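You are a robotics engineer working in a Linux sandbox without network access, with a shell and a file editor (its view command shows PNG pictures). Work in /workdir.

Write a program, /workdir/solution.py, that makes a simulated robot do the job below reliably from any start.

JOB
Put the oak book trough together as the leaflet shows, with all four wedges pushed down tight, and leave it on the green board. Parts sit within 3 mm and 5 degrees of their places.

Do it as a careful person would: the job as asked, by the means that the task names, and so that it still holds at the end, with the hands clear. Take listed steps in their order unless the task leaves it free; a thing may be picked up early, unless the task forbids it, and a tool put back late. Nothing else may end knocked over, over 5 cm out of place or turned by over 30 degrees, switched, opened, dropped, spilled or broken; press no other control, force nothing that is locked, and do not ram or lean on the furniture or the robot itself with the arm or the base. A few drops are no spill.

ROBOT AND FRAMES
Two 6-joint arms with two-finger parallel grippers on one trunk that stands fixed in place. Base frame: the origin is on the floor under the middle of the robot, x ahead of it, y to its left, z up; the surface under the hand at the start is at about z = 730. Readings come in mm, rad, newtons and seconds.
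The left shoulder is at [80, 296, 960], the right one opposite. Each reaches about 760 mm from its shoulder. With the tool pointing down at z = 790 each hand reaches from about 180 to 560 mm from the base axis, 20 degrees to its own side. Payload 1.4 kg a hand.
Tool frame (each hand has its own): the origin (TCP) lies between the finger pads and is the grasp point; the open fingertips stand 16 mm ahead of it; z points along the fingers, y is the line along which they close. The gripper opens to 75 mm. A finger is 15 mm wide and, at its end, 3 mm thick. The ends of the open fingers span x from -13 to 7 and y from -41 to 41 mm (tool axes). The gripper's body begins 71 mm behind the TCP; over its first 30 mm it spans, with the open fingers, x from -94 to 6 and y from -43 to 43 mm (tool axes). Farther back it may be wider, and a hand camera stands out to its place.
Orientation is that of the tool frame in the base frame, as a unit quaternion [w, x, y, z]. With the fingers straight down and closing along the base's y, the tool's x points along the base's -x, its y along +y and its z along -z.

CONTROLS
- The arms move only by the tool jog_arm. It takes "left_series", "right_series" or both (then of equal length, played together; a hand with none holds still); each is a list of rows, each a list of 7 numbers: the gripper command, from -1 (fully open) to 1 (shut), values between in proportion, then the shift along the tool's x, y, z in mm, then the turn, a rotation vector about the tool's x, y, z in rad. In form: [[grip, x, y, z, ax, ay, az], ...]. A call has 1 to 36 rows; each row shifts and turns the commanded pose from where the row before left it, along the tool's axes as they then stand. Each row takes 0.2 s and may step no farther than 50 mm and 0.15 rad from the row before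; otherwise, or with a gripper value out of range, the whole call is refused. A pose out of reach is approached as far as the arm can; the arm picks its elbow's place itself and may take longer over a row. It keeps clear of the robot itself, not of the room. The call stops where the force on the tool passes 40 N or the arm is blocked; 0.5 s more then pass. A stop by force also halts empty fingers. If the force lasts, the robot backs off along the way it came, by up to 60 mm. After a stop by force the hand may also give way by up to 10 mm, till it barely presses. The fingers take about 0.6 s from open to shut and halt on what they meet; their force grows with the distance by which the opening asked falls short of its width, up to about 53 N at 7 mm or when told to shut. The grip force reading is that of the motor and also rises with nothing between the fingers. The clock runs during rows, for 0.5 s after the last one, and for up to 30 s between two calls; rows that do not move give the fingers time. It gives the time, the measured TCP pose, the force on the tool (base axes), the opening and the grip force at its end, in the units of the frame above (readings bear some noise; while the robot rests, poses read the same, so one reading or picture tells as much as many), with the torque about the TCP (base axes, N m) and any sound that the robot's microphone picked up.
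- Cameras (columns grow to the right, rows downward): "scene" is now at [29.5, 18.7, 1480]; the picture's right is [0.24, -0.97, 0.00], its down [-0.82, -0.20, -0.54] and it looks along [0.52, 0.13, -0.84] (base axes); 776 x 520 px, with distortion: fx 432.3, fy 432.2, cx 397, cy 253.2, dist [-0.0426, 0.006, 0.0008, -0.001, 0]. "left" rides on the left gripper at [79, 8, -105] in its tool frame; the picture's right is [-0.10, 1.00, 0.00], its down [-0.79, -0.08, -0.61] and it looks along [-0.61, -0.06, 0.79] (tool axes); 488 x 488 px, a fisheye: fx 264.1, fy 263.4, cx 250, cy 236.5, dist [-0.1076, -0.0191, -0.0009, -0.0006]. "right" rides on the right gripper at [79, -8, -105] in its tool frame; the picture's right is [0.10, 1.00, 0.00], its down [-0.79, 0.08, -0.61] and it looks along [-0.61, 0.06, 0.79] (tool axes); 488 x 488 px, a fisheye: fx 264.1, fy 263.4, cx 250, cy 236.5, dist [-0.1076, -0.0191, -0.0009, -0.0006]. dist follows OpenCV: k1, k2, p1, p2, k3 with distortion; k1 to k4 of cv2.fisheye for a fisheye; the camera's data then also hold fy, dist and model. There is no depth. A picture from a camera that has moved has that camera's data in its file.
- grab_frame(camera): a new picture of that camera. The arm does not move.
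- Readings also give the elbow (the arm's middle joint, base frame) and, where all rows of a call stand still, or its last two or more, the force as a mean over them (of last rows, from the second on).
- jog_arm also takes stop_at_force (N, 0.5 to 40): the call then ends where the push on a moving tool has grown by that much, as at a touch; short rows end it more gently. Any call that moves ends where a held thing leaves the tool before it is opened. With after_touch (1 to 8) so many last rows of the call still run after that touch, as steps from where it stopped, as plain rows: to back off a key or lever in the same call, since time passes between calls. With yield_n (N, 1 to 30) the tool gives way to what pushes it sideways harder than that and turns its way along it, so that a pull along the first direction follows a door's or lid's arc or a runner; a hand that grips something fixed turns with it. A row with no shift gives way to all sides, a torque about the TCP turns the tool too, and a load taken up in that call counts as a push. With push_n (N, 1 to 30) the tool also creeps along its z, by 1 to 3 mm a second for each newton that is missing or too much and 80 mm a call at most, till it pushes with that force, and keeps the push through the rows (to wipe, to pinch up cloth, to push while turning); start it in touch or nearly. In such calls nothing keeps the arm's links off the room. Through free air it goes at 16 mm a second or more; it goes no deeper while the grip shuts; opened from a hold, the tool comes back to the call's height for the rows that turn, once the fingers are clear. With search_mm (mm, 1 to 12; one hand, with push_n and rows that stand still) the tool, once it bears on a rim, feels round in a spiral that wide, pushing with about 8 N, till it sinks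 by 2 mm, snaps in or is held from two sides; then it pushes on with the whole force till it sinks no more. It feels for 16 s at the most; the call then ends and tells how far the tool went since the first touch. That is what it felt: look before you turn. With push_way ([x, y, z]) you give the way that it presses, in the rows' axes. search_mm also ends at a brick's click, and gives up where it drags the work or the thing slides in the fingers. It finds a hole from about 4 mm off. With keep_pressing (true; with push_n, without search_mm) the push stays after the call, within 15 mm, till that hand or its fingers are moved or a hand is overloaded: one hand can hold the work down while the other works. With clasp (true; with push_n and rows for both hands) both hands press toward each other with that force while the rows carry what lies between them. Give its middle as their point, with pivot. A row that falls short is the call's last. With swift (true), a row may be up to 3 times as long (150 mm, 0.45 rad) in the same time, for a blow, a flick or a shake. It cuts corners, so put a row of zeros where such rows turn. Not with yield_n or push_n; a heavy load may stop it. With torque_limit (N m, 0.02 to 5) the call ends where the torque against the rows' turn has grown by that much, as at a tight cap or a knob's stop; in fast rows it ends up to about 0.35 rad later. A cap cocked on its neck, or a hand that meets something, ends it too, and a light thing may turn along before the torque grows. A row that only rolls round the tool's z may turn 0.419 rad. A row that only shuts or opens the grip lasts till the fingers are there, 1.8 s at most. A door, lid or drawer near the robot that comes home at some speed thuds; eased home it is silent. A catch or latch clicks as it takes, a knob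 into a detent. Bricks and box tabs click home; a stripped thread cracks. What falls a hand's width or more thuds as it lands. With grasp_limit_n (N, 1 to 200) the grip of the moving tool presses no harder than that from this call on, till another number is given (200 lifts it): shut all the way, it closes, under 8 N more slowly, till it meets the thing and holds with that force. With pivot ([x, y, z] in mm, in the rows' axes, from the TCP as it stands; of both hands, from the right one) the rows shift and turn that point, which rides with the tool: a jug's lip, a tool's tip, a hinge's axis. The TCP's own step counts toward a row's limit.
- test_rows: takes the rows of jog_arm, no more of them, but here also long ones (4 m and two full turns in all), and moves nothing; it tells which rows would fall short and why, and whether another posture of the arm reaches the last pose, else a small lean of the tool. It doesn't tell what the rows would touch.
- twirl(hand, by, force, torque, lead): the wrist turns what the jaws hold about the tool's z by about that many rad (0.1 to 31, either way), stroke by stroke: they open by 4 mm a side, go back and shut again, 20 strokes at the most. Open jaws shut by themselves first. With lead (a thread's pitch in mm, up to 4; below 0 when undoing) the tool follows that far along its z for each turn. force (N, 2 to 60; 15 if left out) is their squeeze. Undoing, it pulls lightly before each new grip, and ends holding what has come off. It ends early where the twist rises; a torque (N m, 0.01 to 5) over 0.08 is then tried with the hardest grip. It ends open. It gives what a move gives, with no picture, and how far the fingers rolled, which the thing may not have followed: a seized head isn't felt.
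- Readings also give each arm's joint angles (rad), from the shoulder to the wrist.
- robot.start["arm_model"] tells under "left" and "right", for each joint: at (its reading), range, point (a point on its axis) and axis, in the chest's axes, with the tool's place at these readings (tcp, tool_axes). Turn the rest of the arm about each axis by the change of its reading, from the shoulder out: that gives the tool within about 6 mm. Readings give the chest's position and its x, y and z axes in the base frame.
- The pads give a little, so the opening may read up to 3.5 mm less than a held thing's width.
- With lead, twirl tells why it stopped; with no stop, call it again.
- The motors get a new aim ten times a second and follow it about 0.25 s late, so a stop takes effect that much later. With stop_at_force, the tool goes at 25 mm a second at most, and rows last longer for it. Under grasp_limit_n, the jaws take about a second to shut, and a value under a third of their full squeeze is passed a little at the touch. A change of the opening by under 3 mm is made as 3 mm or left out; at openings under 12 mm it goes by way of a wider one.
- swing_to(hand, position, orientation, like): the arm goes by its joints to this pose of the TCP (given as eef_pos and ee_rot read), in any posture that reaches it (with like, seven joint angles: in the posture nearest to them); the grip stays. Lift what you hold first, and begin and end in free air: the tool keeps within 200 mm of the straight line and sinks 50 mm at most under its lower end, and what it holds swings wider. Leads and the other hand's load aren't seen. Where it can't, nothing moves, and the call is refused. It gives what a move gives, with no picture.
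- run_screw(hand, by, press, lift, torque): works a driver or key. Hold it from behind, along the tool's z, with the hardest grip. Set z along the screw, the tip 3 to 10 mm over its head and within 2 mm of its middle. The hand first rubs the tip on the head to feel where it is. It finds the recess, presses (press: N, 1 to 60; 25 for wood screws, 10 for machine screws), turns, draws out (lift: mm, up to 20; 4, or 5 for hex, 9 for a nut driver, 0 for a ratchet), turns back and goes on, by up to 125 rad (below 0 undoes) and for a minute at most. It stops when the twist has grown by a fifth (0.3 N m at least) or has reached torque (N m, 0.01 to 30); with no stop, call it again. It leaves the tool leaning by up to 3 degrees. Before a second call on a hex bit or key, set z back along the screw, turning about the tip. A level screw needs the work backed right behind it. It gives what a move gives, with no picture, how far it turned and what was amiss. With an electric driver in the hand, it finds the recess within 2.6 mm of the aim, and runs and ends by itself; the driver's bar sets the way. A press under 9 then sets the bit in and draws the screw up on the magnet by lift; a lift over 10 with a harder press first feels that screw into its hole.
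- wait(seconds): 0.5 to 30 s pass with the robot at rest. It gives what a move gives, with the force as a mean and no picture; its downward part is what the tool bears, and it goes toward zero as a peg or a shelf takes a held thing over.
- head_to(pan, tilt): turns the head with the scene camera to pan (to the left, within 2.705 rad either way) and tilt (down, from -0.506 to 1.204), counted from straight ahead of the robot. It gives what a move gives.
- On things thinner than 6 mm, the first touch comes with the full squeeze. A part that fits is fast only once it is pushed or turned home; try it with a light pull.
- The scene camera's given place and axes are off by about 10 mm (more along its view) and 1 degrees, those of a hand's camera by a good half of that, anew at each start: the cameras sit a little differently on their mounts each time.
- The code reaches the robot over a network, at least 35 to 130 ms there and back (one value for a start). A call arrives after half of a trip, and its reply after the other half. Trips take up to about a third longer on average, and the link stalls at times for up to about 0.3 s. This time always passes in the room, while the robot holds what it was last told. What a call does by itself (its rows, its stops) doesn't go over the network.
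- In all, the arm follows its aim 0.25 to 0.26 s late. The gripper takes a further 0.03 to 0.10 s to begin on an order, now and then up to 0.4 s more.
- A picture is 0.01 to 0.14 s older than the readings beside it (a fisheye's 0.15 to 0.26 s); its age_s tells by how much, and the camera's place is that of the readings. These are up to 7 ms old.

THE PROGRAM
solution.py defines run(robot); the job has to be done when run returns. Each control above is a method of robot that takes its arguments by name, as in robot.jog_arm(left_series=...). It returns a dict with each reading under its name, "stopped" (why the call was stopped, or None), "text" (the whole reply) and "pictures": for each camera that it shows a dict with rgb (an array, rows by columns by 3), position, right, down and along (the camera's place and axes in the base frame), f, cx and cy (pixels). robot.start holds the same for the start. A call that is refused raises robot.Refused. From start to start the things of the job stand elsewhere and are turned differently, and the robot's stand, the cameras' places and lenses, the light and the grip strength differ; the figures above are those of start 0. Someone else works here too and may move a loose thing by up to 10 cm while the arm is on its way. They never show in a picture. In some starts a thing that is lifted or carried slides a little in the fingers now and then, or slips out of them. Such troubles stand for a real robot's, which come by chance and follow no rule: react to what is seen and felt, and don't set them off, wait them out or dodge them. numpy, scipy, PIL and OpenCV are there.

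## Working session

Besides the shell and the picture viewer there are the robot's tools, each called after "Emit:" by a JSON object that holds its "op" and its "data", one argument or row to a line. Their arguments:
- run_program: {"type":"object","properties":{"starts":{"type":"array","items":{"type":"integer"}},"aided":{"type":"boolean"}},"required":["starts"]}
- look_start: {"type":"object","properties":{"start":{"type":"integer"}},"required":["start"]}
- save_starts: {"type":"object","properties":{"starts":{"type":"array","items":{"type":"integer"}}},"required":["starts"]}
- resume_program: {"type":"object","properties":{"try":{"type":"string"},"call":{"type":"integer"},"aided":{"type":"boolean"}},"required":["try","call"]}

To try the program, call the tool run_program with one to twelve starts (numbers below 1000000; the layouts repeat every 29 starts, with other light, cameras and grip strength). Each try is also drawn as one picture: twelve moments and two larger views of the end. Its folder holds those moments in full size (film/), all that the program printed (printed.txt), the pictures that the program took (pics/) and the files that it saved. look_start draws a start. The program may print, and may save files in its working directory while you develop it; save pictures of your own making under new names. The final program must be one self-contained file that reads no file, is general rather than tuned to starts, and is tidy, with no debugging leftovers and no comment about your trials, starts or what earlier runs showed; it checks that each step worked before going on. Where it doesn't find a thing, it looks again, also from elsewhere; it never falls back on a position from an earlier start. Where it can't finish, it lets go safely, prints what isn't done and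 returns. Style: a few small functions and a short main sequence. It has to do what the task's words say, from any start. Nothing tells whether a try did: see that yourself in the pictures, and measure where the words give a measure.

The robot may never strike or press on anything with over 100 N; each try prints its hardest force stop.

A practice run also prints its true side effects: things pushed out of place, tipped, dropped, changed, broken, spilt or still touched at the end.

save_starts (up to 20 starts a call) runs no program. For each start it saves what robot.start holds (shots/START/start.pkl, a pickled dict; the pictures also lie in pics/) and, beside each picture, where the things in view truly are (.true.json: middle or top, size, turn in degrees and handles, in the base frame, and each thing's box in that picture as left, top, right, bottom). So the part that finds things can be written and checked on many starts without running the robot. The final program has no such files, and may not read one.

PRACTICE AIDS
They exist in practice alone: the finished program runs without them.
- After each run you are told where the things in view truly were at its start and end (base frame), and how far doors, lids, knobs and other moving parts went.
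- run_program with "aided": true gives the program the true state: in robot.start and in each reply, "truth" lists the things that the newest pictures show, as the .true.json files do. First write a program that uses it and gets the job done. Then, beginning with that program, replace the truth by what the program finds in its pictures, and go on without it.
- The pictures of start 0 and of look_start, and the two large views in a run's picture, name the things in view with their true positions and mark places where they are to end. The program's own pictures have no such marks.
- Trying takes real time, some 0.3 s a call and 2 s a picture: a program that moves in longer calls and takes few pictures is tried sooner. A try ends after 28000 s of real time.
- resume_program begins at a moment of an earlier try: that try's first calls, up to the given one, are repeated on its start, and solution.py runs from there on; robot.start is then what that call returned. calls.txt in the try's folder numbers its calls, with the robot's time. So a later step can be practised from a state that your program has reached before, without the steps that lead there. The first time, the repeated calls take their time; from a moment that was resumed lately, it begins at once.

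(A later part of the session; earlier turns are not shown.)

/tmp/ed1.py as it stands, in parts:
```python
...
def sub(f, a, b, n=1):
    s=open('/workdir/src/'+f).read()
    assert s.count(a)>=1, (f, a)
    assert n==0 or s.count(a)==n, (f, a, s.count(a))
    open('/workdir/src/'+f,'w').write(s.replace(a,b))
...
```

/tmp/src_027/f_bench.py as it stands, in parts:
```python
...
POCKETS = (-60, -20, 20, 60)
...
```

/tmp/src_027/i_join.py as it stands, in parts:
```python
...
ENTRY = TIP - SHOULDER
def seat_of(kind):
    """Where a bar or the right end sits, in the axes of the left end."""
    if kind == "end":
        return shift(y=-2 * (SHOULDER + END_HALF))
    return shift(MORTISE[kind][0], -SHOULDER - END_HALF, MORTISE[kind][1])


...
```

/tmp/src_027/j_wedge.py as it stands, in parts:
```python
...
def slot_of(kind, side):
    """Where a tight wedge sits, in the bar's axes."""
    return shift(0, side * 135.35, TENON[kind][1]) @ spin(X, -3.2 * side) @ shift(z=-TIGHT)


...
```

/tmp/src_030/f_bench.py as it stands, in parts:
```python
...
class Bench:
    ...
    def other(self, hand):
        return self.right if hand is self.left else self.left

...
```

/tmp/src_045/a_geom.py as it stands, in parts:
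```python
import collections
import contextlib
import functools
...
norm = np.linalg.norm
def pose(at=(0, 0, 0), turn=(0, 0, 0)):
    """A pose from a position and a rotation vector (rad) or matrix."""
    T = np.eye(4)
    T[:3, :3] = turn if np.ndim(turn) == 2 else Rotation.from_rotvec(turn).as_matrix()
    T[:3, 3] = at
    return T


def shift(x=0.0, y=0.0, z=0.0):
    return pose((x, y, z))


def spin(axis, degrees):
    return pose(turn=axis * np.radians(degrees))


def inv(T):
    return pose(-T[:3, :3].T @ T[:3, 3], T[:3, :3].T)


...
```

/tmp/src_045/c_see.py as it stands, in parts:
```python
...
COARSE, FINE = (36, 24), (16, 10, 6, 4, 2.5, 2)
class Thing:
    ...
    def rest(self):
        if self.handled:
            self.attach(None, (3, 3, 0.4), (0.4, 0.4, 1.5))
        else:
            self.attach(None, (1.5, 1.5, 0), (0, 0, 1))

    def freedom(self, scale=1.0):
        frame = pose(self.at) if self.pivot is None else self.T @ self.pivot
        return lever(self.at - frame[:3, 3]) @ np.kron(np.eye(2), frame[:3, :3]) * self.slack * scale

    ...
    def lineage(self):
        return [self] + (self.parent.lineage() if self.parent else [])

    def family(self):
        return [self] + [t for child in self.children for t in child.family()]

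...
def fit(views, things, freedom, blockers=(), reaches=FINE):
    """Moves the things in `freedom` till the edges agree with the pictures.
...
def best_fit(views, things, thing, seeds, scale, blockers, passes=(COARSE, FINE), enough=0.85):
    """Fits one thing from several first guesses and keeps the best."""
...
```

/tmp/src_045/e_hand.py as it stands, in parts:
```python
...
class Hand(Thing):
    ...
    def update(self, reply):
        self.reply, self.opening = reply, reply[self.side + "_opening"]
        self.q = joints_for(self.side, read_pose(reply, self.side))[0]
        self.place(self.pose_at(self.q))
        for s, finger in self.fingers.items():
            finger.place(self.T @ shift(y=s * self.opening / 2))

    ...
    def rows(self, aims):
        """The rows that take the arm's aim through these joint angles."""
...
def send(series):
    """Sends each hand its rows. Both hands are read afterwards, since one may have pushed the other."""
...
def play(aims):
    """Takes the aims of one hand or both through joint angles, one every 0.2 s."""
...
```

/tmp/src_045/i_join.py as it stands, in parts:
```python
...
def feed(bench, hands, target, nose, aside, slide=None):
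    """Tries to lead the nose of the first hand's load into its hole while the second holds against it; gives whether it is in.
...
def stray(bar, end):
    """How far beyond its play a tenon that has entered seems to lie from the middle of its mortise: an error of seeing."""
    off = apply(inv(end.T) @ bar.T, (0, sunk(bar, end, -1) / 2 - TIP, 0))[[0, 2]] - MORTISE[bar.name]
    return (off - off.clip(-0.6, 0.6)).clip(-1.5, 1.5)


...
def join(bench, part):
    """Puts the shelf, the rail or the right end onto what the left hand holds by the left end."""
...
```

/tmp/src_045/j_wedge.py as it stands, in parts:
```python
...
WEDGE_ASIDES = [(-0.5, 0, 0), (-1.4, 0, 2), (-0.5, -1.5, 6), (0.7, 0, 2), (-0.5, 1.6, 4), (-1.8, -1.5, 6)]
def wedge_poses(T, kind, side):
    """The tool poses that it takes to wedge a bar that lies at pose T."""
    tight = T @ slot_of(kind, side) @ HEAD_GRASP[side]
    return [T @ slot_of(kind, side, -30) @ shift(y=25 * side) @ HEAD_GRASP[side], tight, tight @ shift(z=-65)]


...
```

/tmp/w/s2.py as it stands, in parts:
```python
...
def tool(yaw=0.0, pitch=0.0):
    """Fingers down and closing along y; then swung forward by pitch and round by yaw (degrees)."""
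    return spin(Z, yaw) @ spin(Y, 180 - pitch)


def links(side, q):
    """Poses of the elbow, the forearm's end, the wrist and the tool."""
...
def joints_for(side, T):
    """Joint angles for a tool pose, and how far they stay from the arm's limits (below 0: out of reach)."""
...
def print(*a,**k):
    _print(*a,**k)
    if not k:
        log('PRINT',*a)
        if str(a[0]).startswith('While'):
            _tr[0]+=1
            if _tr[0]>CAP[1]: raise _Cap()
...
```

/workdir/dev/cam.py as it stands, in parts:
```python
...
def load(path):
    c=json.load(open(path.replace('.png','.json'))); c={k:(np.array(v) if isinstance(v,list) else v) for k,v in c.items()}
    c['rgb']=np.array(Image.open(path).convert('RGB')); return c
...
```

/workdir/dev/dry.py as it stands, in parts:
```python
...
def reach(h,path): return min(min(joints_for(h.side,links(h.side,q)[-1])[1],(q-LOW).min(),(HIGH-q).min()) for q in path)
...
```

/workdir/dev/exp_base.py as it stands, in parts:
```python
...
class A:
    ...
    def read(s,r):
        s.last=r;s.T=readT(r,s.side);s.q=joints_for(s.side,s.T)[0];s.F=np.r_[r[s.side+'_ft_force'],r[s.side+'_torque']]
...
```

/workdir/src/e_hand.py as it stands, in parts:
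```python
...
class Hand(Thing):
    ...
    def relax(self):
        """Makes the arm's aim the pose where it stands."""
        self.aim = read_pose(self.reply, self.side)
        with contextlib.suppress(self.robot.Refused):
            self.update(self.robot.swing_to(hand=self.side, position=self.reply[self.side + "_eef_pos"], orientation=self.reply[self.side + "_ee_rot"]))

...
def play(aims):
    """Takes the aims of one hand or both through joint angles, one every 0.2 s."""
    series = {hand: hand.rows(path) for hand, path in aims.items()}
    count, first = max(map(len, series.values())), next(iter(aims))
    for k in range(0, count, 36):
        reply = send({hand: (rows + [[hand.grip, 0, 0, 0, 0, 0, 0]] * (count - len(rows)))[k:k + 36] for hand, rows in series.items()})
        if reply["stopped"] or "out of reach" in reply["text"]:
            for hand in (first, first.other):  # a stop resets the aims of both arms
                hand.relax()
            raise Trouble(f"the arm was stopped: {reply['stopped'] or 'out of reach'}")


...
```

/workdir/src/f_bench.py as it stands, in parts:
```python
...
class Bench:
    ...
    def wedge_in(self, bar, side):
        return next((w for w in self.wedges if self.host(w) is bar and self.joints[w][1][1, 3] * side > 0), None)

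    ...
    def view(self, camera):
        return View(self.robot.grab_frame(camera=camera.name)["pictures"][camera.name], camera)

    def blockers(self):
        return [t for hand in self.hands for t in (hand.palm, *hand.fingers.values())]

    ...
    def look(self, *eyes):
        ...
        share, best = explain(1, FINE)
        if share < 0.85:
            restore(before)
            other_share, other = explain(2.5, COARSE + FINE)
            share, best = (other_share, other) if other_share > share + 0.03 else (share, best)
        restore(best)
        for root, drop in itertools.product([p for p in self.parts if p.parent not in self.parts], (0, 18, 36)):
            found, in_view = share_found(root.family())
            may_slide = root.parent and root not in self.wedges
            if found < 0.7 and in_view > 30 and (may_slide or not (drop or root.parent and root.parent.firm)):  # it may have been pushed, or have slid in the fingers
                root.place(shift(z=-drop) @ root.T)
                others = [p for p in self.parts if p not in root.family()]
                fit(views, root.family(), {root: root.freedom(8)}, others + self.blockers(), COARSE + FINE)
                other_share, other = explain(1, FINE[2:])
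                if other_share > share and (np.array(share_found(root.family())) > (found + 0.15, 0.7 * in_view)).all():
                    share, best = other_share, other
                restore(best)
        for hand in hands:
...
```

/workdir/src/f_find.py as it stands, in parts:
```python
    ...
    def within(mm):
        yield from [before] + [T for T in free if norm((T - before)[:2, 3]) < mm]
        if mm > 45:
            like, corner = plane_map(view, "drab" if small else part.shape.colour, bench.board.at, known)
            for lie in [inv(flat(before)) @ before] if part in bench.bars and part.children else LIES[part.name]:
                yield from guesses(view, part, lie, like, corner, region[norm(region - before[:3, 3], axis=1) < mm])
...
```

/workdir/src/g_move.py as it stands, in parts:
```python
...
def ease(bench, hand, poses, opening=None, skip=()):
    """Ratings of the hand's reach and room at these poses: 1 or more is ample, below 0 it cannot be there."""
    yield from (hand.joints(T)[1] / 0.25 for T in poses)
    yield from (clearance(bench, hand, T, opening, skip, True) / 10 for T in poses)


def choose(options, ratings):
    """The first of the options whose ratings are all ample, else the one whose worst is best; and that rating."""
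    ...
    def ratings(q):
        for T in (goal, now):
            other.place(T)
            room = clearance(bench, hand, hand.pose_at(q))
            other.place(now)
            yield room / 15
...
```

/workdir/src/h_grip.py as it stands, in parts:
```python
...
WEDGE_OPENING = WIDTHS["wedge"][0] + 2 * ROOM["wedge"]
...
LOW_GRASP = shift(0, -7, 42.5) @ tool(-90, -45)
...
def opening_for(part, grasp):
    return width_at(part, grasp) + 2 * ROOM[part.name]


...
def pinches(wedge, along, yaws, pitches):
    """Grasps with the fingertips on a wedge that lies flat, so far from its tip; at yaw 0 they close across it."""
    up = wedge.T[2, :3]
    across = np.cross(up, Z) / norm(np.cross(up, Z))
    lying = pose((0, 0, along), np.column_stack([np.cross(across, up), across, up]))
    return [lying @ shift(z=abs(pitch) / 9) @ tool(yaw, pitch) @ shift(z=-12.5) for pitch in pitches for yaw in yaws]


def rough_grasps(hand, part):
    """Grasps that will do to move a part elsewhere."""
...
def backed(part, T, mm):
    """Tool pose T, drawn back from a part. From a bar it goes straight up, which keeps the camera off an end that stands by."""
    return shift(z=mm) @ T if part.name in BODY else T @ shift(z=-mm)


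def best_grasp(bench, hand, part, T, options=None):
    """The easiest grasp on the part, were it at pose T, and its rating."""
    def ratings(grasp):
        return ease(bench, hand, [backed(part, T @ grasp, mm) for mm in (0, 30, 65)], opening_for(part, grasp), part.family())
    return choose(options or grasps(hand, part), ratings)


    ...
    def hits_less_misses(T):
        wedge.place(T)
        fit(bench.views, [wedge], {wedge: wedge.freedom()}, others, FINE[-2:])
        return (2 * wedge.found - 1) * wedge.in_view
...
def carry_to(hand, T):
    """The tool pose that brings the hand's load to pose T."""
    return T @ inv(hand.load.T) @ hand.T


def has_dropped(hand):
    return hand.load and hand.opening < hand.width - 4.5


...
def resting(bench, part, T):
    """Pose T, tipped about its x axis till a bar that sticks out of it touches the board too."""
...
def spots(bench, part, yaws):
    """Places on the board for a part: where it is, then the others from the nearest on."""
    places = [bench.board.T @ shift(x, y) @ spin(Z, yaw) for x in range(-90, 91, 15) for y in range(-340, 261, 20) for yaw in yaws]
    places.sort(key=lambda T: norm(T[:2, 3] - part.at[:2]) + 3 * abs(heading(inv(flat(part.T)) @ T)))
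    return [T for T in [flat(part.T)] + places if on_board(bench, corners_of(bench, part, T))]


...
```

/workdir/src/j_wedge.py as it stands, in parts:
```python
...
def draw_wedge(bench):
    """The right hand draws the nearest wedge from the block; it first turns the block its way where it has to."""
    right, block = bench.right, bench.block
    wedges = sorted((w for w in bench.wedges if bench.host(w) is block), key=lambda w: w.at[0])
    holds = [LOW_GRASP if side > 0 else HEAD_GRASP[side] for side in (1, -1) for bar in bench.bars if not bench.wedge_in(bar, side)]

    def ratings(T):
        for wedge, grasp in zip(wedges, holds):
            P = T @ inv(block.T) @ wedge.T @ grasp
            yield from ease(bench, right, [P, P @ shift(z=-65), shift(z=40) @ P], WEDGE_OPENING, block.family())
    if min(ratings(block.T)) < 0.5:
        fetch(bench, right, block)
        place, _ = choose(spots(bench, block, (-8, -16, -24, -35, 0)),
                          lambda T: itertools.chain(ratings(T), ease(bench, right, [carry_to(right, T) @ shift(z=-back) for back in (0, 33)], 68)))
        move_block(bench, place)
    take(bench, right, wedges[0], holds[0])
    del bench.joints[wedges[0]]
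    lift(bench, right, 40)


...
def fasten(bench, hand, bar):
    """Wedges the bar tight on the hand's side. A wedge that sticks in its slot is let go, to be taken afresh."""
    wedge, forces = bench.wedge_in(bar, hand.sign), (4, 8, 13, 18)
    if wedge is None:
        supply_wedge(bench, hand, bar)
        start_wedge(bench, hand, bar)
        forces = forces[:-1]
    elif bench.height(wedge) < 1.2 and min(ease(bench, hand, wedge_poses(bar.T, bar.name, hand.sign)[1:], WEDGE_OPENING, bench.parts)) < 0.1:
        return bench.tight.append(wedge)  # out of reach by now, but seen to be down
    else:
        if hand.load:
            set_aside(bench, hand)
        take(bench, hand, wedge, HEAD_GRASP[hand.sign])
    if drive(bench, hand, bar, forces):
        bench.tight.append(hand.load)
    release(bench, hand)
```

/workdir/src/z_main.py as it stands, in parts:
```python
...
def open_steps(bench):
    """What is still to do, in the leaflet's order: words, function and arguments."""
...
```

```bash
cd /workdir; rm -rf /tmp/src_046; cp -r src /tmp/src_046; python3 -m black --version 2>&1 | tail -1; awk 'length>120 {print FILENAME":"FNR": "length": "$0}' src/*.py | cut -c5-
```

```text
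python3.13: No module named black
a_geom.py:102: 123:             return sum(((points @ f[:, :3].T + f[:, 3] < grow).all(-1) for f in bodies), np.zeros(points.shape[:-1], bool))
a_geom.py:119: 129:                     rows += [(p, along, shared[0] * s, shared[1] * t) for s, t in ([(1, 1)] if sign > 0 else [(1, -1), (-1, 1)])]
b_kit.py:22: 129:     tenons = np.vstack([box((-a, a), (1.5 - TIP, TIP - 1.5), (-b, b)), box((1.5 - a, a - 1.5), (-TIP, TIP), (1.5 - b, b - 1.5))])
b_kit.py:44: 134:                                ((3, 4.1, 0), (3.8, 4.85, 0.8), (3.8, 8.35, 63.2), (3, 7.6, WEDGE_LENGTH))])], colour="dark", pitch=1),
b_kit.py:73: 132:                            ((16, -7, 3), (6, -15, 4), (-5, -24, 5), (-15, -33, 7), (-26, -44, 12), (-38, -58, 17), (-52, -98, 22))])
c_see.py:18: 125:         """From now on it rides on the parent, and may stray by so much along and about the frame's axes, else the base's."""
c_see.py:96: 138:         return cv2.remap(self.rgb, flat, None, cv2.INTER_CUBIC, borderMode=cv2.BORDER_REPLICATE).reshape(pixels.shape[:-1] + (3,)).clip(0)
c_see.py:123: 132:     glare = [0.18 * (side @ thing.T[2, :3] > 0.8) for side in (shape.side_a, shape.side_b)]  # a top seen at a glancing angle shines
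c_see.py:160: 130:     best = (quality * np.sqrt(contrast) * np.exp(-0.5 * (steps[4:-4] / (0.7 * reach)) ** 2)).argmax(1).clip(1, slope.shape[1] - 2)
c_see.py:180: 129:             rows.append(np.hstack([s * np.hstack([rate, np.cross(points - f.at, rate)]) @ freedom[f] for f, s in signs.items()]))
c_see.py:189: 121:     Notes on each thing how much of its outline is in view and what share of that was found; gives the share over all."""
e_hand.py:64: 123:         """Before a picture: the farther the hand has gone since the last one, the less of what that showed still holds."""
e_hand.py:96: 152:             self.update(self.robot.swing_to(hand=self.side, position=self.reply[self.side + "_eef_pos"], orientation=self.reply[self.side + "_ee_rot"]))
e_hand.py:99: 121:         """How far the aim has to lie from joint angles q to put forces (base axes) on points that ride with the tool."""
e_hand.py:102: 124:         return sum(force @ (lever(apply(T @ inv(self.T), point) - T[:3, 3]) @ J)[:3] for point, force in forces) / STIFFNESS
e_hand.py:105: 123:         """The bend that bears the load and puts the burden on it. A load that stands on the board is only kept upright."""
e_hand.py:119: 125:         """Aims that take the arm through these joint angles, each joint led by its friction, and let it rest at the last."""
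e_hand.py:139: 123:             options.append((np.sum((J @ step - miss) ** 2) + doubt @ step ** 2 + np.sum((part * JITTER[some]) ** 2), step))
e_hand.py:149: 122:         self.lead[used] += np.abs(way) * np.where(went * way < 0.001, np.maximum(short, 0.002), short).clip(-0.008, 0.008)
e_hand.py:155: 139:         """Nudges till a point that rides with the tool is where pose T has it, within so many mm along the axes and degrees about them."""
e_hand.py:169: 122:         elbow, forearm, wrist, _ = (self.base @ P for P in links(self.side, joints_for(self.side, inv(self.base) @ T)[0]))
e_hand.py:195: 135:         reply = send({hand: (rows + [[hand.grip, 0, 0, 0, 0, 0, 0]] * (count - len(rows)))[k:k + 36] for hand, rows in series.items()})
e_hand.py:224: 126:     """The first hand bears on a point with a force for a moment, by bending its soft joints, and the second holds against it.
e_hand.py:233: 131:     for forces in ([force * k / 4 for k in range(1, 5)] + circles + [force] * 2, [force * 0.6, force * 0.3, 0 * force, 0 * force]):
f_bench.py:17: 122:     """How far a point of the part is from where the target pose has it, and its turn in degrees, in the target's axes."""
f_bench.py:56: 136:             return [(self.block, shift(x, 0, 5)) for x in POCKETS] + [(bar, slot_of(bar.name, s)) for bar in self.bars for s in (1, -1)]
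f_bench.py:76: 128:         """A joined part's host, its seat there and its play. Between two standing ends the rail keeps parallel to the shelf."""
f_bench.py:121: 123:         """Takes pictures with these hands or the head, and brings their poses and those of the parts in line with them."""
f_bench.py:146: 166:             if found < 0.7 and in_view > 30 and (may_slide or not (drop or root.parent and root.parent.firm)):  # it may have been pushed, or have slid in the fingers
f_find.py:10: 124:     "wedge": [np.eye(4), pose((-32, 0, 3.8), Y * np.pi / 2), *(shift(0, 32 * s, 4.8) @ spin(X, 86.8 * s) for s in (1, -1))],
f_find.py:14: 121:                     *(box(range(-160, 161, 4), side * np.arange(400, 461, 4), [TABLE_Z - BOARD_Z]) for side in (1, -1))])
f_find.py:66: 123:     """Looks for a part where it was or in a seat close by, then round there, then all over. Gives whether it was found."""
f_find.py:68: 138:     known = [p for p in others if p.found > 0.6 or (p in bench.wedges and p.parent in others and p.parent.found > 0.6)] + bench.blockers()
f_find.py:71: 122:     free = [T for T in seats if T[2, 3] > BOARD_Z and all(norm(w.at - T[:3, 3]) > 25 for w in bench.wedges if w in known)]
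f_find.py:80: 125:     for mm, least in ((45, 0.65 if small and part in bench.joints else 0.88), (170, 0.76), (np.inf, 0.85 if small else 0.7)):
f_find.py:81: 124:         part.found = best_fit([view], [part], part, within(mm), 3, known + part.family()[1:], [(6, 4, 3, 2, 2)], enough=0.9)
f_find.py:122: 139:     """Finds how the camera sits on the gripper from the fingers in its picture, then the hand's true pose from the board and the parts."""
f_find.py:124: 126:     seeds = [hand.T @ pose(off) @ inv(hand.T) @ hand.camera.T for off in (0 * X, 7 * X, -7 * X, 7 * Z, -7 * Z, 6 * Y, -6 * Y)]
g_move.py:8: 139: TRUNK = Shape([box((-200, 172), (-412, 412), (600, 868))] + [box((-20, 140), (y - 70, y + 70), (600, 985)) for y in (300, -300)], pitch=50)
g_move.py:61: 122:     """A rating that is low for a load at the board's front edge or beyond: if it fell there, it would be out of reach."""
g_move.py:89: 149:     routes = sorted(([0, i, last + j, last] for i in range(last) for j in range(last)), key=lambda r: norm(np.diff(places[r], axis=0), axis=1).sum())
g_move.py:97: 132:     """Moves the hand aside, or on toward its next place, where the other hand with its load would come too near it at that goal."""
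g_move.py:121: 155:             places = [bench.board.T @ shift(x, hand.sign * (y - nearer), 190) @ tool(0, -10) for nearer in (0, 70, -70, -140, 140) for x in (0, -60, -120)]
g_move.py:136: 133:         fit([view], loose, {p: p.freedom(2) for p in loose}, bench.blockers() + [p for p in bench.parts if p not in loose], FINE[2:])
g_move.py:137: 130:         doubted = [p for p in loose if p in bench.lost or (p.found < 0.75 and p.in_view > 25 and clear_view and not view.fisheye)]
g_move.py:167: 125:     fit([view], things, {t: t.freedom(2) for t in things} | {bench.head: bench.head.freedom(20)}, bench.blockers(), FINE[2:])
h_grip.py:5: 121: # Each part's width between fingers that close along its x, y or z, and the room left on either side as they come and go.
h_grip.py:6: 128: WIDTHS = {"shelf": (58, 0, 18), "rail": (18, 0, 44), "end": (0, 18, 0), "block": (0, 44, 0), "wedge": (7.6, 12.3, WEDGE_LENGTH)}
h_grip.py:30: 125:         return [spin(Z, turn) @ LOW_GRASP for turn in (0, 180)] if up[2] > 0.7 else pinches(part, 22, (0, 180), (0, 20, -20))
h_grip.py:56: 150:     return [g for along, yaws in ((32, (0, 180, 90, 270)), (12, (0, 180)), (52, (0, 180))) for g in pinches(part, along, yaws, (0, 25, -25, 42, -42))]
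h_grip.py:60: 128:     """Tool pose T, drawn back from a part. From a bar it goes straight up, which keeps the camera off an end that stands by."""
h_grip.py:67: 126:         return ease(bench, hand, [backed(part, T @ grasp, mm) for mm in (0, 30, 65)], opening_for(part, grasp), part.family())
h_grip.py:77: 125:     """Finds in the last picture how deep a wedge sits in its slot. Mainly its two ends show that, so each depth is tried."""
h_grip.py:86: 124:     hits_less_misses(max((bar.T @ slot_of(bar.name, np.sign(seat[1, 3]), depth) for depth in depths), key=hits_less_misses))
h_grip.py:150: 131:     """Makes sure that the hand still has its load. A hold that has gone bad is told once: it still serves to put the load down."""
h_grip.py:198: 131:     places = [bench.board.T @ shift(x, y) @ spin(Z, yaw) for x in range(-90, 91, 15) for y in range(-340, 261, 20) for yaw in yaws]
h_grip.py:232: 132:     return max(((*best_grasp(bench, hand, part, part.T, rough_grasps(hand, part)), hand) for hand in hands), key=lambda way: way[1])
h_grip.py:252: 123:     free = [p for p in (*bench.bars, *bench.ends, bench.block) if p not in bench.joints and p.lineage()[-1] in bench.parts]
h_grip.py:254: 127:     for neighbour in sorted((p for p in gaps if gaps[p] < 60 and bench.ends[1] not in p.lineage()[-1].children), key=gaps.get):
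h_grip.py:288: 122:         places = [resting(bench, part, T @ lie) for T in spots(bench, part, range(0, 360, 45) if small else (0, -20, 20))]
i_join.py:6: 134: TENON_AIM, WEDGE_AIM, ROUGH_AIM = np.array([(0.9, 1.1, 0.9, 1.8, 1.2, 1.8), (0.6, 1.2, 0.8, 2.2, 1.8, 1.8), (3, 3, 3, 1.3, 1.3, 1.3)])
i_join.py:12: 127:     """Tries to lead the nose of the first hand's load into its hole while the second holds against it; gives whether it is in.
i_join.py:17: 122:     off, strain, waiting = pose(aside[0] * X + aside[1] * np.cross(X, axis)), 0, within + np.r_[2 * np.abs(axis), 0, 0, 0]
i_join.py:64: 122:     """With the part in the right hand and the left end in the left, takes both to where they can be joined and wedged."""
i_join.py:72: 130:         way = [(0, ENTRY + y) for y in (18, -54, 40, 0, -18, -36)] + [(50, ENTRY + 40), (100, ENTRY + 40)] * (part.name == "rail")
i_join.py:79: 138:                 yield from ease(bench, hand, wedge_poses(T @ seat_of(kind), kind, hand.sign)[hand is left:], WEDGE_OPENING, work + [part])
i_join.py:94: 126:     """Starts the shelf's or the rail's tenon in the left end. At the touch, the shoulder's play lets it stray to the back."""
i_join.py:114: 123:     """How far beyond its play a tenon that has entered seems to lie from the middle of its mortise: an error of seeing."""
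i_join.py:136: 126:         aside, slide = (next(asides[bar]), None) if other in out else (next(asides[bar]) - stray(other, end), way / norm(way))
j_wedge.py:5: 133: # How a wedge is aimed in one attempt after the other: to the back and away from the end (mm), and with how much more lean (degrees).
j_wedge.py:24: 132:     holds = [LOW_GRASP if side > 0 else HEAD_GRASP[side] for side in (1, -1) for bar in bench.bars if not bench.wedge_in(bar, side)]
j_wedge.py:33: 147:                           lambda T: itertools.chain(ratings(T), ease(bench, right, [carry_to(right, T) @ shift(z=-back) for back in (0, 33)], 68)))
j_wedge.py:45: 125:         return ease(bench, left, wedge_poses(T @ inv(end.T) @ bar.T, bar.name, 1), WEDGE_OPENING, end.lineage()[-1].family())
j_wedge.py:49: 125:             (1.5 * r for r in ratings(resting(bench, end, T))), ease(bench, left, [carry_to(left, resting(bench, end, T))])))
j_wedge.py:57: 151:     turns = [spin(Z, yaw) @ spin(axis, lean) for lean in (0, 35, -35, 70, -70) for axis in (X, Y)[not lean:] for yaw in (0, 20, -20, 50, -50, 90, -90)]
j_wedge.py:81: 122:     """The hand takes a loose wedge by its head if that stands on its tip within reach; else the other hand fetches it."""
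j_wedge.py:126: 141:     if not any(feed(bench, [hand], functools.partial(target, lean=lean), (0, 0, 0), (back, out * side)) for back, out, lean in WEDGE_ASIDES):
j_wedge.py:133: 125:     """Leads the held wedge down the outer side of its slot, then pushes it ever harder till it bears. Gives whether it does.
j_wedge.py:135: 125:     The push goes a little toward the trough, so as not to tip that. A wedge that a bar is to hang on gets the full force."""
j_wedge.py:161: 141:     elif bench.height(wedge) < 1.2 and min(ease(bench, hand, wedge_poses(bar.T, bar.name, hand.sign)[1:], WEDGE_OPENING, bench.parts)) < 0.1:
z_main.py:9: 141:     order = [(shelf, None), (shelf, left), (rail, None), (rail, left), (right_end, None), (shelf, right), (rail, right), (bench.block, None)]
z_main.py:46: 129:     """Clears the view and finds again what is not where it was thought to be; if it can, before a load is put down near that."""
z_main.py:50: 127:         if hand.load and not hand.other.load and not has_dropped(hand) and not hand.standing and set(bench.lost) - {hand.load}:
z_main.py:90: 132:     print("Not done: " + "; ".join(words) if (words := [s[0] for s in open_steps(bench)]) else "The trough is together and wedged.")
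```

```bash
cd /workdir; cat > /tmp/e61.py <<'EOF'
exec(open('/tmp/ed1.py').read())
sub('a_geom.py','import collections\n','''"""Puts the oak book trough together: shelf, wedge, rail, wedge, right end, two more wedges.

The arms' readings are too rough for these joints, so the edges of the board and of the parts are fitted to the
pictures before each fine move. That tells where the parts and the hands truly are, and whether a step has worked.
The main sequence is at the end of the file.
"""
import collections
''')
# docstrings and comments
D=[('c_see.py','''"""From now on it rides on the parent, and may stray by so much along and about the frame's axes, else the base's."""''','''"""From now on it rides on the parent, and may stray by so much in the frame's axes, else in the base's."""'''),
('c_see.py','''    glare = [0.18 * (side @ thing.T[2, :3] > 0.8) for side in (shape.side_a, shape.side_b)]  # a top seen at a glancing angle shines''','''    glare = [0.18 * (side @ thing.T[2, :3] > 0.8) for side in (shape.side_a, shape.side_b)]  # a top seen aslant shines'''),
('c_see.py','''Notes on each thing how much of its outline is in view and what share of that was found; gives the share over all."""''','''Notes on each thing how much of its outline is in view and what share of that was found; gives the whole share."""'''),
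('e_hand.py','''"""Before a picture: the farther the hand has gone since the last one, the less of what that showed still holds."""''','''"""Before a picture: the farther the hand has gone since the last one, the less that one is trusted."""'''),
('e_hand.py','''"""How far the aim has to lie from joint angles q to put forces (base axes) on points that ride with the tool."""''','''"""How far the aim has to lie from joint angles q to put forces (base axes) on points of the tool."""'''),
('e_hand.py','''"""The bend that bears the load and puts the burden on it. A load that stands on the board is only kept upright."""''','''"""The bend that bears the load and puts the burden on it. A load that stands is only kept upright."""'''),
('e_hand.py','''"""Aims that take the arm through these joint angles, each joint led by its friction, and let it rest at the last."""''','''"""Aims that take the arm through these joint angles, each joint led by its friction, and then to rest."""'''),
('e_hand.py','''"""Nudges till a point that rides with the tool is where pose T has it, within so many mm along the axes and degrees about them."""''','''"""Nudges till a point of the tool is where pose T has it, within so many mm and degrees in the axes."""'''),
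('e_hand.py','''"""The first hand bears on a point with a force for a moment, by bending its soft joints, and the second holds against it.''','''"""The first hand bears on a point for a moment, by bending its soft joints, and the second holds against it.'''),
('f_bench.py','''"""How far a point of the part is from where the target pose has it, and its turn in degrees, in the target's axes."""''','''"""How far a point of the part is from where the target pose has it, and its turn (degrees), in those axes."""'''),
('f_bench.py','''"""A joined part's host, its seat there and its play. Between two standing ends the rail keeps parallel to the shelf."""''','''"""A joined part's host, its seat there and its play. Between two ends the rail keeps to the shelf."""'''),
('f_bench.py','''"""Takes pictures with these hands or the head, and brings their poses and those of the parts in line with them."""''','''"""Takes pictures with these hands or the head, and fits their poses and those of the parts to them."""'''),
('f_find.py','''"""Looks for a part where it was or in a seat close by, then round there, then all over. Gives whether it was found."""''','''"""Looks for a part where it was or in a seat close by, then round there, then all over. Gives whether it shows."""'''),
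('f_find.py','''"""Finds how the camera sits on the gripper from the fingers in its picture, then the hand's true pose from the board and the parts."""''','''"""Finds how the camera sits from the fingers in its picture, then the hand's true pose from board and parts."""'''),
('g_move.py','''"""A rating that is low for a load at the board's front edge or beyond: if it fell there, it would be out of reach."""''','''"""A rating that is low for a load at the board's front edge or beyond, where it could fall out of reach."""'''),
('g_move.py','''"""Moves the hand aside, or on toward its next place, where the other hand with its load would come too near it at that goal."""''','''"""Moves the hand aside, or on toward its next place, if it is in the way of the other hand at that goal."""'''),
('h_grip.py','''# Each part's width between fingers that close along its x, y or z, and the room left on either side as they come and go.''','''# Each part's width between fingers that close along its x, y or z, and the room that open fingers leave on each side.'''),
('h_grip.py','''"""Tool pose T, drawn back from a part. From a bar it goes straight up, which keeps the camera off an end that stands by."""''','''"""Tool pose T, drawn back from a part; from a bar straight up, which keeps the camera off an end close by."""'''),
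('h_grip.py','''"""Finds in the last picture how deep a wedge sits in its slot. Mainly its two ends show that, so each depth is tried."""''','''"""Finds in the last picture how deep a wedge sits in its slot. Only its ends show that, so each depth is tried."""'''),
('h_grip.py','''"""Makes sure that the hand still has its load. A hold that has gone bad is told once: it still serves to put the load down."""''','''"""Makes sure that the hand still has its load. A bad hold is told once: it still serves to put the load down."""'''),
('i_join.py','''"""Tries to lead the nose of the first hand's load into its hole while the second holds against it; gives whether it is in.''','''"""Leads the nose of the first hand's load into its hole while the second holds against it. Gives whether it is in.'''),
('i_join.py','''"""With the part in the right hand and the left end in the left, takes both to where they can be joined and wedged."""''','''"""Takes the part (right hand) and the left end (left hand) to where they can be joined and wedged."""'''),
('i_join.py','''"""Starts the shelf's or the rail's tenon in the left end. At the touch, the shoulder's play lets it stray to the back."""''','''"""Starts a bar's tenon in the left end. At the touch, the shoulder joint's play lets it stray to the back."""'''),
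('i_join.py','''"""How far beyond its play a tenon that has entered seems to lie from the middle of its mortise: an error of seeing."""''','''"""How far beyond its play a tenon that has entered seems to lie off its mortise's middle: an error of seeing."""'''),
('j_wedge.py','''# How a wedge is aimed in one attempt after the other: to the back and away from the end (mm), and with how much more lean (degrees).''','''# How a wedge is aimed in one attempt after the other: to the back, away from the end (mm), and more lean (degrees).'''),
('j_wedge.py','''"""The hand takes a loose wedge by its head if that stands on its tip within reach; else the other hand fetches it."""''','''"""The hand takes a loose wedge by its head if that stands upright within reach; else the other hand fetches it."""'''),
('j_wedge.py','''"""Leads the held wedge down the outer side of its slot, then pushes it ever harder till it bears. Gives whether it does.

    The push goes a little toward the trough, so as not to tip that. A wedge that a bar is to hang on gets the full force."""''','''"""Leads the held wedge down the outer side of its slot and pushes ever harder. Gives whether it comes to bear.

    The push goes a little toward the trough, so as not to tip that. A wedge that a bar is to hang on gets more."""'''),
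('z_main.py','''"""Clears the view and finds again what is not where it was thought to be; if it can, before a load is put down near that."""''','''"""Clears the view and finds again what has moved; if it can, before a load is put down near that."""'''),
# same meaning, shorter lines
('c_see.py','''        return cv2.remap(self.rgb, flat, None, cv2.INTER_CUBIC, borderMode=cv2.BORDER_REPLICATE).reshape(pixels.shape[:-1] + (3,)).clip(0)''','''        colours = cv2.remap(self.rgb, flat, None, cv2.INTER_CUBIC, borderMode=cv2.BORDER_REPLICATE)
        return colours.reshape(pixels.shape[:-1] + (3,)).clip(0)'''),
('c_see.py','''    best = (quality * np.sqrt(contrast) * np.exp(-0.5 * (steps[4:-4] / (0.7 * reach)) ** 2)).argmax(1).clip(1, slope.shape[1] - 2)''','''    likely = np.exp(-0.5 * (steps[4:-4] / (0.7 * reach)) ** 2)
    best = (quality * np.sqrt(contrast) * likely).argmax(1).clip(1, slope.shape[1] - 2)'''),
('e_hand.py','''        with contextlib.suppress(self.robot.Refused):
            self.update(self.robot.swing_to(hand=self.side, position=self.reply[self.side + "_eef_pos"], orientation=self.reply[self.side + "_ee_rot"]))''','''        position, orientation = self.reply[self.side + "_eef_pos"], self.reply[self.side + "_ee_rot"]
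        with contextlib.suppress(self.robot.Refused):
            self.update(self.robot.swing_to(hand=self.side, position=position, orientation=orientation))'''),
('e_hand.py','''        self.lead[used] += np.abs(way) * np.where(went * way < 0.001, np.maximum(short, 0.002), short).clip(-0.008, 0.008)''','''        stuck = went * way < 0.001
        self.lead[used] += np.abs(way) * np.where(stuck, np.maximum(short, 0.002), short).clip(-0.008, 0.008)'''),
('e_hand.py','''        elbow, forearm, wrist, _ = (self.base @ P for P in links(self.side, joints_for(self.side, inv(self.base) @ T)[0]))''','''        q = joints_for(self.side, inv(self.base) @ T)[0]
        elbow, forearm, wrist, _ = (self.base @ P for P in links(self.side, q))'''),
('e_hand.py','''    for k in range(0, count, 36):
        reply = send({hand: (rows + [[hand.grip, 0, 0, 0, 0, 0, 0]] * (count - len(rows)))[k:k + 36] for hand, rows in series.items()})''','''    for hand, rows in series.items():
        rows += [[hand.grip, 0, 0, 0, 0, 0, 0]] * (count - len(rows))
    for k in range(0, count, 36):
        reply = send({hand: rows[k:k + 36] for hand, rows in series.items()})'''),
('e_hand.py','''    for forces in ([force * k / 4 for k in range(1, 5)] + circles + [force] * 2, [force * 0.6, force * 0.3, 0 * force, 0 * force]):''','''    rise, fall = [force * k / 4 for k in range(1, 5)], [force * share for share in (0.6, 0.3, 0, 0)]
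    for forces in (rise + circles + [force] * 2, fall):'''),
('f_bench.py','''            return [(self.block, shift(x, 0, 5)) for x in POCKETS] + [(bar, slot_of(bar.name, s)) for bar in self.bars for s in (1, -1)]''','''            pockets = [(self.block, shift(x, 0, 5)) for x in POCKETS]
            return pockets + [(bar, slot_of(bar.name, s)) for bar in self.bars for s in (1, -1)]'''),
('f_bench.py','''            may_slide = root.parent and root not in self.wedges
            if found < 0.7 and in_view > 30 and (may_slide or not (drop or root.parent and root.parent.firm)):  # it may have been pushed, or have slid in the fingers''','''            may_have_slid = root.parent and root not in self.wedges
            may_have_moved = not (drop or root.parent and root.parent.firm)
            if found < 0.7 and in_view > 30 and (may_have_slid or may_have_moved):'''),
('f_find.py','''    known = [p for p in others if p.found > 0.6 or (p in bench.wedges and p.parent in others and p.parent.found > 0.6)] + bench.blockers()''','''    sure = [p for p in others if p.found > 0.6]
    known = [p for p in others if p in sure or (p in bench.wedges and p.parent in sure)] + bench.blockers()'''),
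('f_find.py','''    for mm, least in ((45, 0.65 if small and part in bench.joints else 0.88), (170, 0.76), (np.inf, 0.85 if small else 0.7)):
        part.found = best_fit([view], [part], part, within(mm), 3, known + part.family()[1:], [(6, 4, 3, 2, 2)], enough=0.9)''','''    seated = small and part in bench.joints
    for mm, least in ((45, 0.65 if seated else 0.88), (170, 0.76), (np.inf, 0.85 if small else 0.7)):
        part.found = best_fit([view], [part], part, within(mm), 3, known + part.family()[1:], [(6, 4, 3, 2, 2)], 0.9)'''),
('g_move.py','''    routes = sorted(([0, i, last + j, last] for i in range(last) for j in range(last)), key=lambda r: norm(np.diff(places[r], axis=0), axis=1).sum())''','''    routes = [[0, i, last + j, last] for i in range(last) for j in range(last)]
    routes.sort(key=lambda r: norm(np.diff(places[r], axis=0), axis=1).sum())'''),
('g_move.py','''        fit([view], loose, {p: p.freedom(2) for p in loose}, bench.blockers() + [p for p in bench.parts if p not in loose], FINE[2:])
        doubted = [p for p in loose if p in bench.lost or (p.found < 0.75 and p.in_view > 25 and clear_view and not view.fisheye)]''','''        held, overview = [p for p in bench.parts if p not in loose], clear_view and not view.fisheye
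        fit([view], loose, {p: p.freedom(2) for p in loose}, bench.blockers() + held, FINE[2:])
        doubted = [p for p in loose if p in bench.lost or (overview and p.found < 0.75 and p.in_view > 25)]'''),
('g_move.py','''    fit([view], things, {t: t.freedom(2) for t in things} | {bench.head: bench.head.freedom(20)}, bench.blockers(), FINE[2:])''','''    freedom = {t: t.freedom(2) for t in things} | {bench.head: bench.head.freedom(20)}
    fit([view], things, freedom, bench.blockers(), FINE[2:])'''),
('h_grip.py','''        return [spin(Z, turn) @ LOW_GRASP for turn in (0, 180)] if up[2] > 0.7 else pinches(part, 22, (0, 180), (0, 20, -20))''','''        upright = [spin(Z, turn) @ LOW_GRASP for turn in (0, 180)]
        return upright if up[2] > 0.7 else pinches(part, 22, (0, 180), (0, 20, -20))'''),
('h_grip.py','''        return ease(bench, hand, [backed(part, T @ grasp, mm) for mm in (0, 30, 65)], opening_for(part, grasp), part.family())''','''        way = [backed(part, T @ grasp, mm) for mm in (0, 30, 65)]
        return ease(bench, hand, way, opening_for(part, grasp), part.family())'''),
('h_grip.py','''    hits_less_misses(max((bar.T @ slot_of(bar.name, np.sign(seat[1, 3]), depth) for depth in depths), key=hits_less_misses))''','''    places = [bar.T @ slot_of(bar.name, np.sign(seat[1, 3]), depth) for depth in depths]
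    hits_less_misses(max(places, key=hits_less_misses))'''),
('h_grip.py','''    return max(((*best_grasp(bench, hand, part, part.T, rough_grasps(hand, part)), hand) for hand in hands), key=lambda way: way[1])''','''    ways = [(*best_grasp(bench, hand, part, part.T, rough_grasps(hand, part)), hand) for hand in hands]
    return max(ways, key=lambda way: way[1])'''),
('h_grip.py','''    for neighbour in sorted((p for p in gaps if gaps[p] < 60 and bench.ends[1] not in p.lineage()[-1].children), key=gaps.get):''','''    near = [p for p in gaps if gaps[p] < 60 and bench.ends[1] not in p.lineage()[-1].children]
    for neighbour in sorted(near, key=gaps.get):'''),
('h_grip.py','''        places = [resting(bench, part, T @ lie) for T in spots(bench, part, range(0, 360, 45) if small else (0, -20, 20))]''','''        yaws = range(0, 360, 45) if small else (0, -20, 20)
        places = [resting(bench, part, T @ lie) for T in spots(bench, part, yaws)]'''),
('i_join.py','''TENON_AIM, WEDGE_AIM, ROUGH_AIM = np.array([(0.9, 1.1, 0.9, 1.8, 1.2, 1.8), (0.6, 1.2, 0.8, 2.2, 1.8, 1.8), (3, 3, 3, 1.3, 1.3, 1.3)])''','''TENON_AIM = np.array([0.9, 1.1, 0.9, 1.8, 1.2, 1.8])
WEDGE_AIM = np.array([0.6, 1.2, 0.8, 2.2, 1.8, 1.8])
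ROUGH_AIM = np.array([3, 3, 3, 1.3, 1.3, 1.3])'''),
('i_join.py','''    off, strain, waiting = pose(aside[0] * X + aside[1] * np.cross(X, axis)), 0, within + np.r_[2 * np.abs(axis), 0, 0, 0]''','''    off, strain = pose(aside[0] * X + aside[1] * np.cross(X, axis)), 0
    waiting = within + np.r_[2 * np.abs(axis), 0, 0, 0]'''),
('i_join.py','''        way = [(0, ENTRY + y) for y in (18, -54, 40, 0, -18, -36)] + [(50, ENTRY + 40), (100, ENTRY + 40)] * (part.name == "rail")''','''        way = [(0, ENTRY + y) for y in (18, -54, 40, 0, -18, -36)]
        way += [(50, ENTRY + 40), (100, ENTRY + 40)] * (part.name == "rail")'''),
('i_join.py','''                yield from ease(bench, hand, wedge_poses(T @ seat_of(kind), kind, hand.sign)[hand is left:], WEDGE_OPENING, work + [part])''','''                poses = wedge_poses(T @ seat_of(kind), kind, hand.sign)[hand is left:]
                yield from ease(bench, hand, poses, WEDGE_OPENING, work + [part])'''),
('i_join.py','''        aside, slide = (next(asides[bar]), None) if other in out else (next(asides[bar]) - stray(other, end), way / norm(way))''','''        aside, slide = next(asides[bar]), None
        if other not in out:
            aside, slide = aside - stray(other, end), way / norm(way)'''),
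('j_wedge.py','''        place, _ = choose(spots(bench, block, (-8, -16, -24, -35, 0)),
                          lambda T: itertools.chain(ratings(T), ease(bench, right, [carry_to(right, T) @ shift(z=-back) for back in (0, 33)], 68)))''','''        place, _ = choose(spots(bench, block, (-8, -16, -24, -35, 0)), lambda T: itertools.chain(
            ratings(T), ease(bench, right, [carry_to(right, T) @ shift(z=-back) for back in (0, 33)], 68)))'''),
('j_wedge.py','''        return ease(bench, left, wedge_poses(T @ inv(end.T) @ bar.T, bar.name, 1), WEDGE_OPENING, end.lineage()[-1].family())''','''        poses = wedge_poses(T @ inv(end.T) @ bar.T, bar.name, 1)
        return ease(bench, left, poses, WEDGE_OPENING, end.lineage()[-1].family())'''),
('j_wedge.py','''            (1.5 * r for r in ratings(resting(bench, end, T))), ease(bench, left, [carry_to(left, resting(bench, end, T))])))''','''            (1.5 * r for r in ratings(resting(bench, end, T))),
            ease(bench, left, [carry_to(left, resting(bench, end, T))])))'''),
('j_wedge.py','''    if not any(feed(bench, [hand], functools.partial(target, lean=lean), (0, 0, 0), (back, out * side)) for back, out, lean in WEDGE_ASIDES):''','''    if not any(feed(bench, [hand], functools.partial(target, lean=lean), (0, 0, 0), (back, out * side))
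               for back, out, lean in WEDGE_ASIDES):'''),
('j_wedge.py','''    wedge, forces = bench.wedge_in(bar, hand.sign), (4, 8, 13, 18)
''','''    wedge, forces = bench.wedge_in(bar, hand.sign), (4, 8, 13, 18)
    way = wedge_poses(bar.T, bar.name, hand.sign)[1:]
'''),
('j_wedge.py','''min(ease(bench, hand, wedge_poses(bar.T, bar.name, hand.sign)[1:], WEDGE_OPENING, bench.parts)) < 0.1:''','''min(ease(bench, hand, way, WEDGE_OPENING, bench.parts)) < 0.1:'''),
('z_main.py','''        if hand.load and not hand.other.load and not has_dropped(hand) and not hand.standing and set(bench.lost) - {hand.load}:''','''        carries = hand.load and not has_dropped(hand) and not hand.standing
        if carries and not hand.other.load and set(bench.lost) - {hand.load}:'''),
('z_main.py','''    print("Not done: " + "; ".join(words) if (words := [s[0] for s in open_steps(bench)]) else "The trough is together and wedged.")''','''    undone = [words for words, *_ in open_steps(bench)]
    print("Not done: " + "; ".join(undone) if undone else "The trough is together and wedged.")'''),
('z_main.py','''(right_end, None), (shelf, right), (rail, right), (bench.block, None)]''','''(right_end, None),
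             (shelf, right), (rail, right), (bench.block, None)]'''),
]
for f,a,b in D: sub(f,a,b)
# wrap what is left inside brackets
import glob,ast,tokenize,io
def wrap(line):
    toks=[]
    try:
        for t in tokenize.generate_tokens(io.StringIO(line+'\n').readline): toks.append(t)
    except (tokenize.TokenError,IndentationError): pass
    stack=[];c=[]
    for i,t in enumerate(toks):
        if t.string in '([{' and t.type==tokenize.OP: stack.append(t.end[1])
        elif t.string in ')]}' and t.type==tokenize.OP and stack: stack.pop()
        elif stack and i and (t.string in('for','if') or toks[i-1].string==','):
            col=t.start[1]
            a,b=line[:col].rstrip(),' '*stack[-1]+line[col:]
            if len(a)<=120 and len(b)<=120: c.append((len(stack),t.string not in('for',),abs(len(a)-len(b)),a,b))
    return '\n'.join(min(c)[3:]) if c else line
for f in sorted(glob.glob('/workdir/src/*.py')):
    s=open(f).read(); o='\n'.join(wrap(l) if len(l)>120 else l for l in s.split('\n'))
    assert ast.dump(ast.parse(s))==ast.dump(ast.parse(o)),f
    for x,y in [(l,wrap(l)) for l in s.split('\n') if len(l)>120]: print(y)
    open(f,'w').write(o)
EOF
python3 /tmp/e61.py; echo ----; awk 'length>120 {print FILENAME":"FNR": "length": "$0}' src/*.py
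```

```text
            return sum(((points @ f[:, :3].T + f[:, 3] < grow).all(-1) for f in bodies),
                       np.zeros(points.shape[:-1], bool))
                    rows += [(p, along, shared[0] * s, shared[1] * t)
                             for s, t in ([(1, 1)] if sign > 0 else [(1, -1), (-1, 1)])]
    tenons = np.vstack([box((-a, a), (1.5 - TIP, TIP - 1.5), (-b, b)),
                        box((1.5 - a, a - 1.5), (-TIP, TIP), (1.5 - b, b - 1.5))])
                               ((3, 4.1, 0), (3.8, 4.85, 0.8), (3.8, 8.35, 63.2), (3, 7.6, WEDGE_LENGTH))])], colour="dark", pitch=1),
                           ((16, -7, 3), (6, -15, 4), (-5, -24, 5), (-15, -33, 7), (-26, -44, 12), (-38, -58, 17), (-52, -98, 22))])
            rows.append(np.hstack([s * np.hstack([rate, np.cross(points - f.at, rate)]) @ freedom[f]
                                   for f, s in signs.items()]))
        return sum(force @ (lever(apply(T @ inv(self.T), point) - T[:3, 3]) @ J)[:3]
                   for point, force in forces) / STIFFNESS
            options.append((np.sum((J @ step - miss) ** 2) + doubt @ step ** 2 + np.sum((part * JITTER[some]) ** 2),
                            step))
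    "wedge": [np.eye(4), pose((-32, 0, 3.8), Y * np.pi / 2),
              *(shift(0, 32 * s, 4.8) @ spin(X, 86.8 * s) for s in (1, -1))],
                    *(box(range(-160, 161, 4), side * np.arange(400, 461, 4), [TABLE_Z - BOARD_Z])
                      for side in (1, -1))])
    free = [T
            for T in seats if T[2, 3] > BOARD_Z and all(norm(w.at - T[:3, 3]) > 25 for w in bench.wedges if w in known)]
    seeds = [hand.T @ pose(off) @ inv(hand.T) @ hand.camera.T
             for off in (0 * X, 7 * X, -7 * X, 7 * Z, -7 * Z, 6 * Y, -6 * Y)]
TRUNK = Shape([box((-200, 172), (-412, 412), (600, 868))] + [box((-20, 140), (y - 70, y + 70), (600, 985))
                                                             for y in (300, -300)], pitch=50)
            places = [bench.board.T @ shift(x, hand.sign * (y - nearer), 190) @ tool(0, -10)
                      for nearer in (0, 70, -70, -140, 140) for x in (0, -60, -120)]
WIDTHS = {"shelf": (58, 0, 18), "rail": (18, 0, 44), "end": (0, 18, 0),
          "block": (0, 44, 0), "wedge": (7.6, 12.3, WEDGE_LENGTH)}
    return [g for along, yaws in ((32, (0, 180, 90, 270)), (12, (0, 180)), (52, (0, 180)))
            for g in pinches(part, along, yaws, (0, 25, -25, 42, -42))]
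    places = [bench.board.T @ shift(x, y) @ spin(Z, yaw) for x in range(-90, 91, 15)
              for y in range(-340, 261, 20) for yaw in yaws]
    free = [p for p in (*bench.bars, *bench.ends, bench.block)
            if p not in bench.joints and p.lineage()[-1] in bench.parts]
    holds = [LOW_GRASP if side > 0 else HEAD_GRASP[side] for side in (1, -1)
             for bar in bench.bars if not bench.wedge_in(bar, side)]
    turns = [spin(Z, yaw) @ spin(axis, lean) for lean in (0, 35, -35, 70, -70)
             for axis in (X, Y)[not lean:] for yaw in (0, 20, -20, 50, -50, 90, -90)]
----
src/b_kit.py:45: 134:                                ((3, 4.1, 0), (3.8, 4.85, 0.8), (3.8, 8.35, 63.2), (3, 7.6, WEDGE_LENGTH))])], colour="dark", pitch=1),
src/b_kit.py:74: 132:                            ((16, -7, 3), (6, -15, 4), (-5, -24, 5), (-15, -33, 7), (-26, -44, 12), (-38, -58, 17), (-52, -98, 22))])
```

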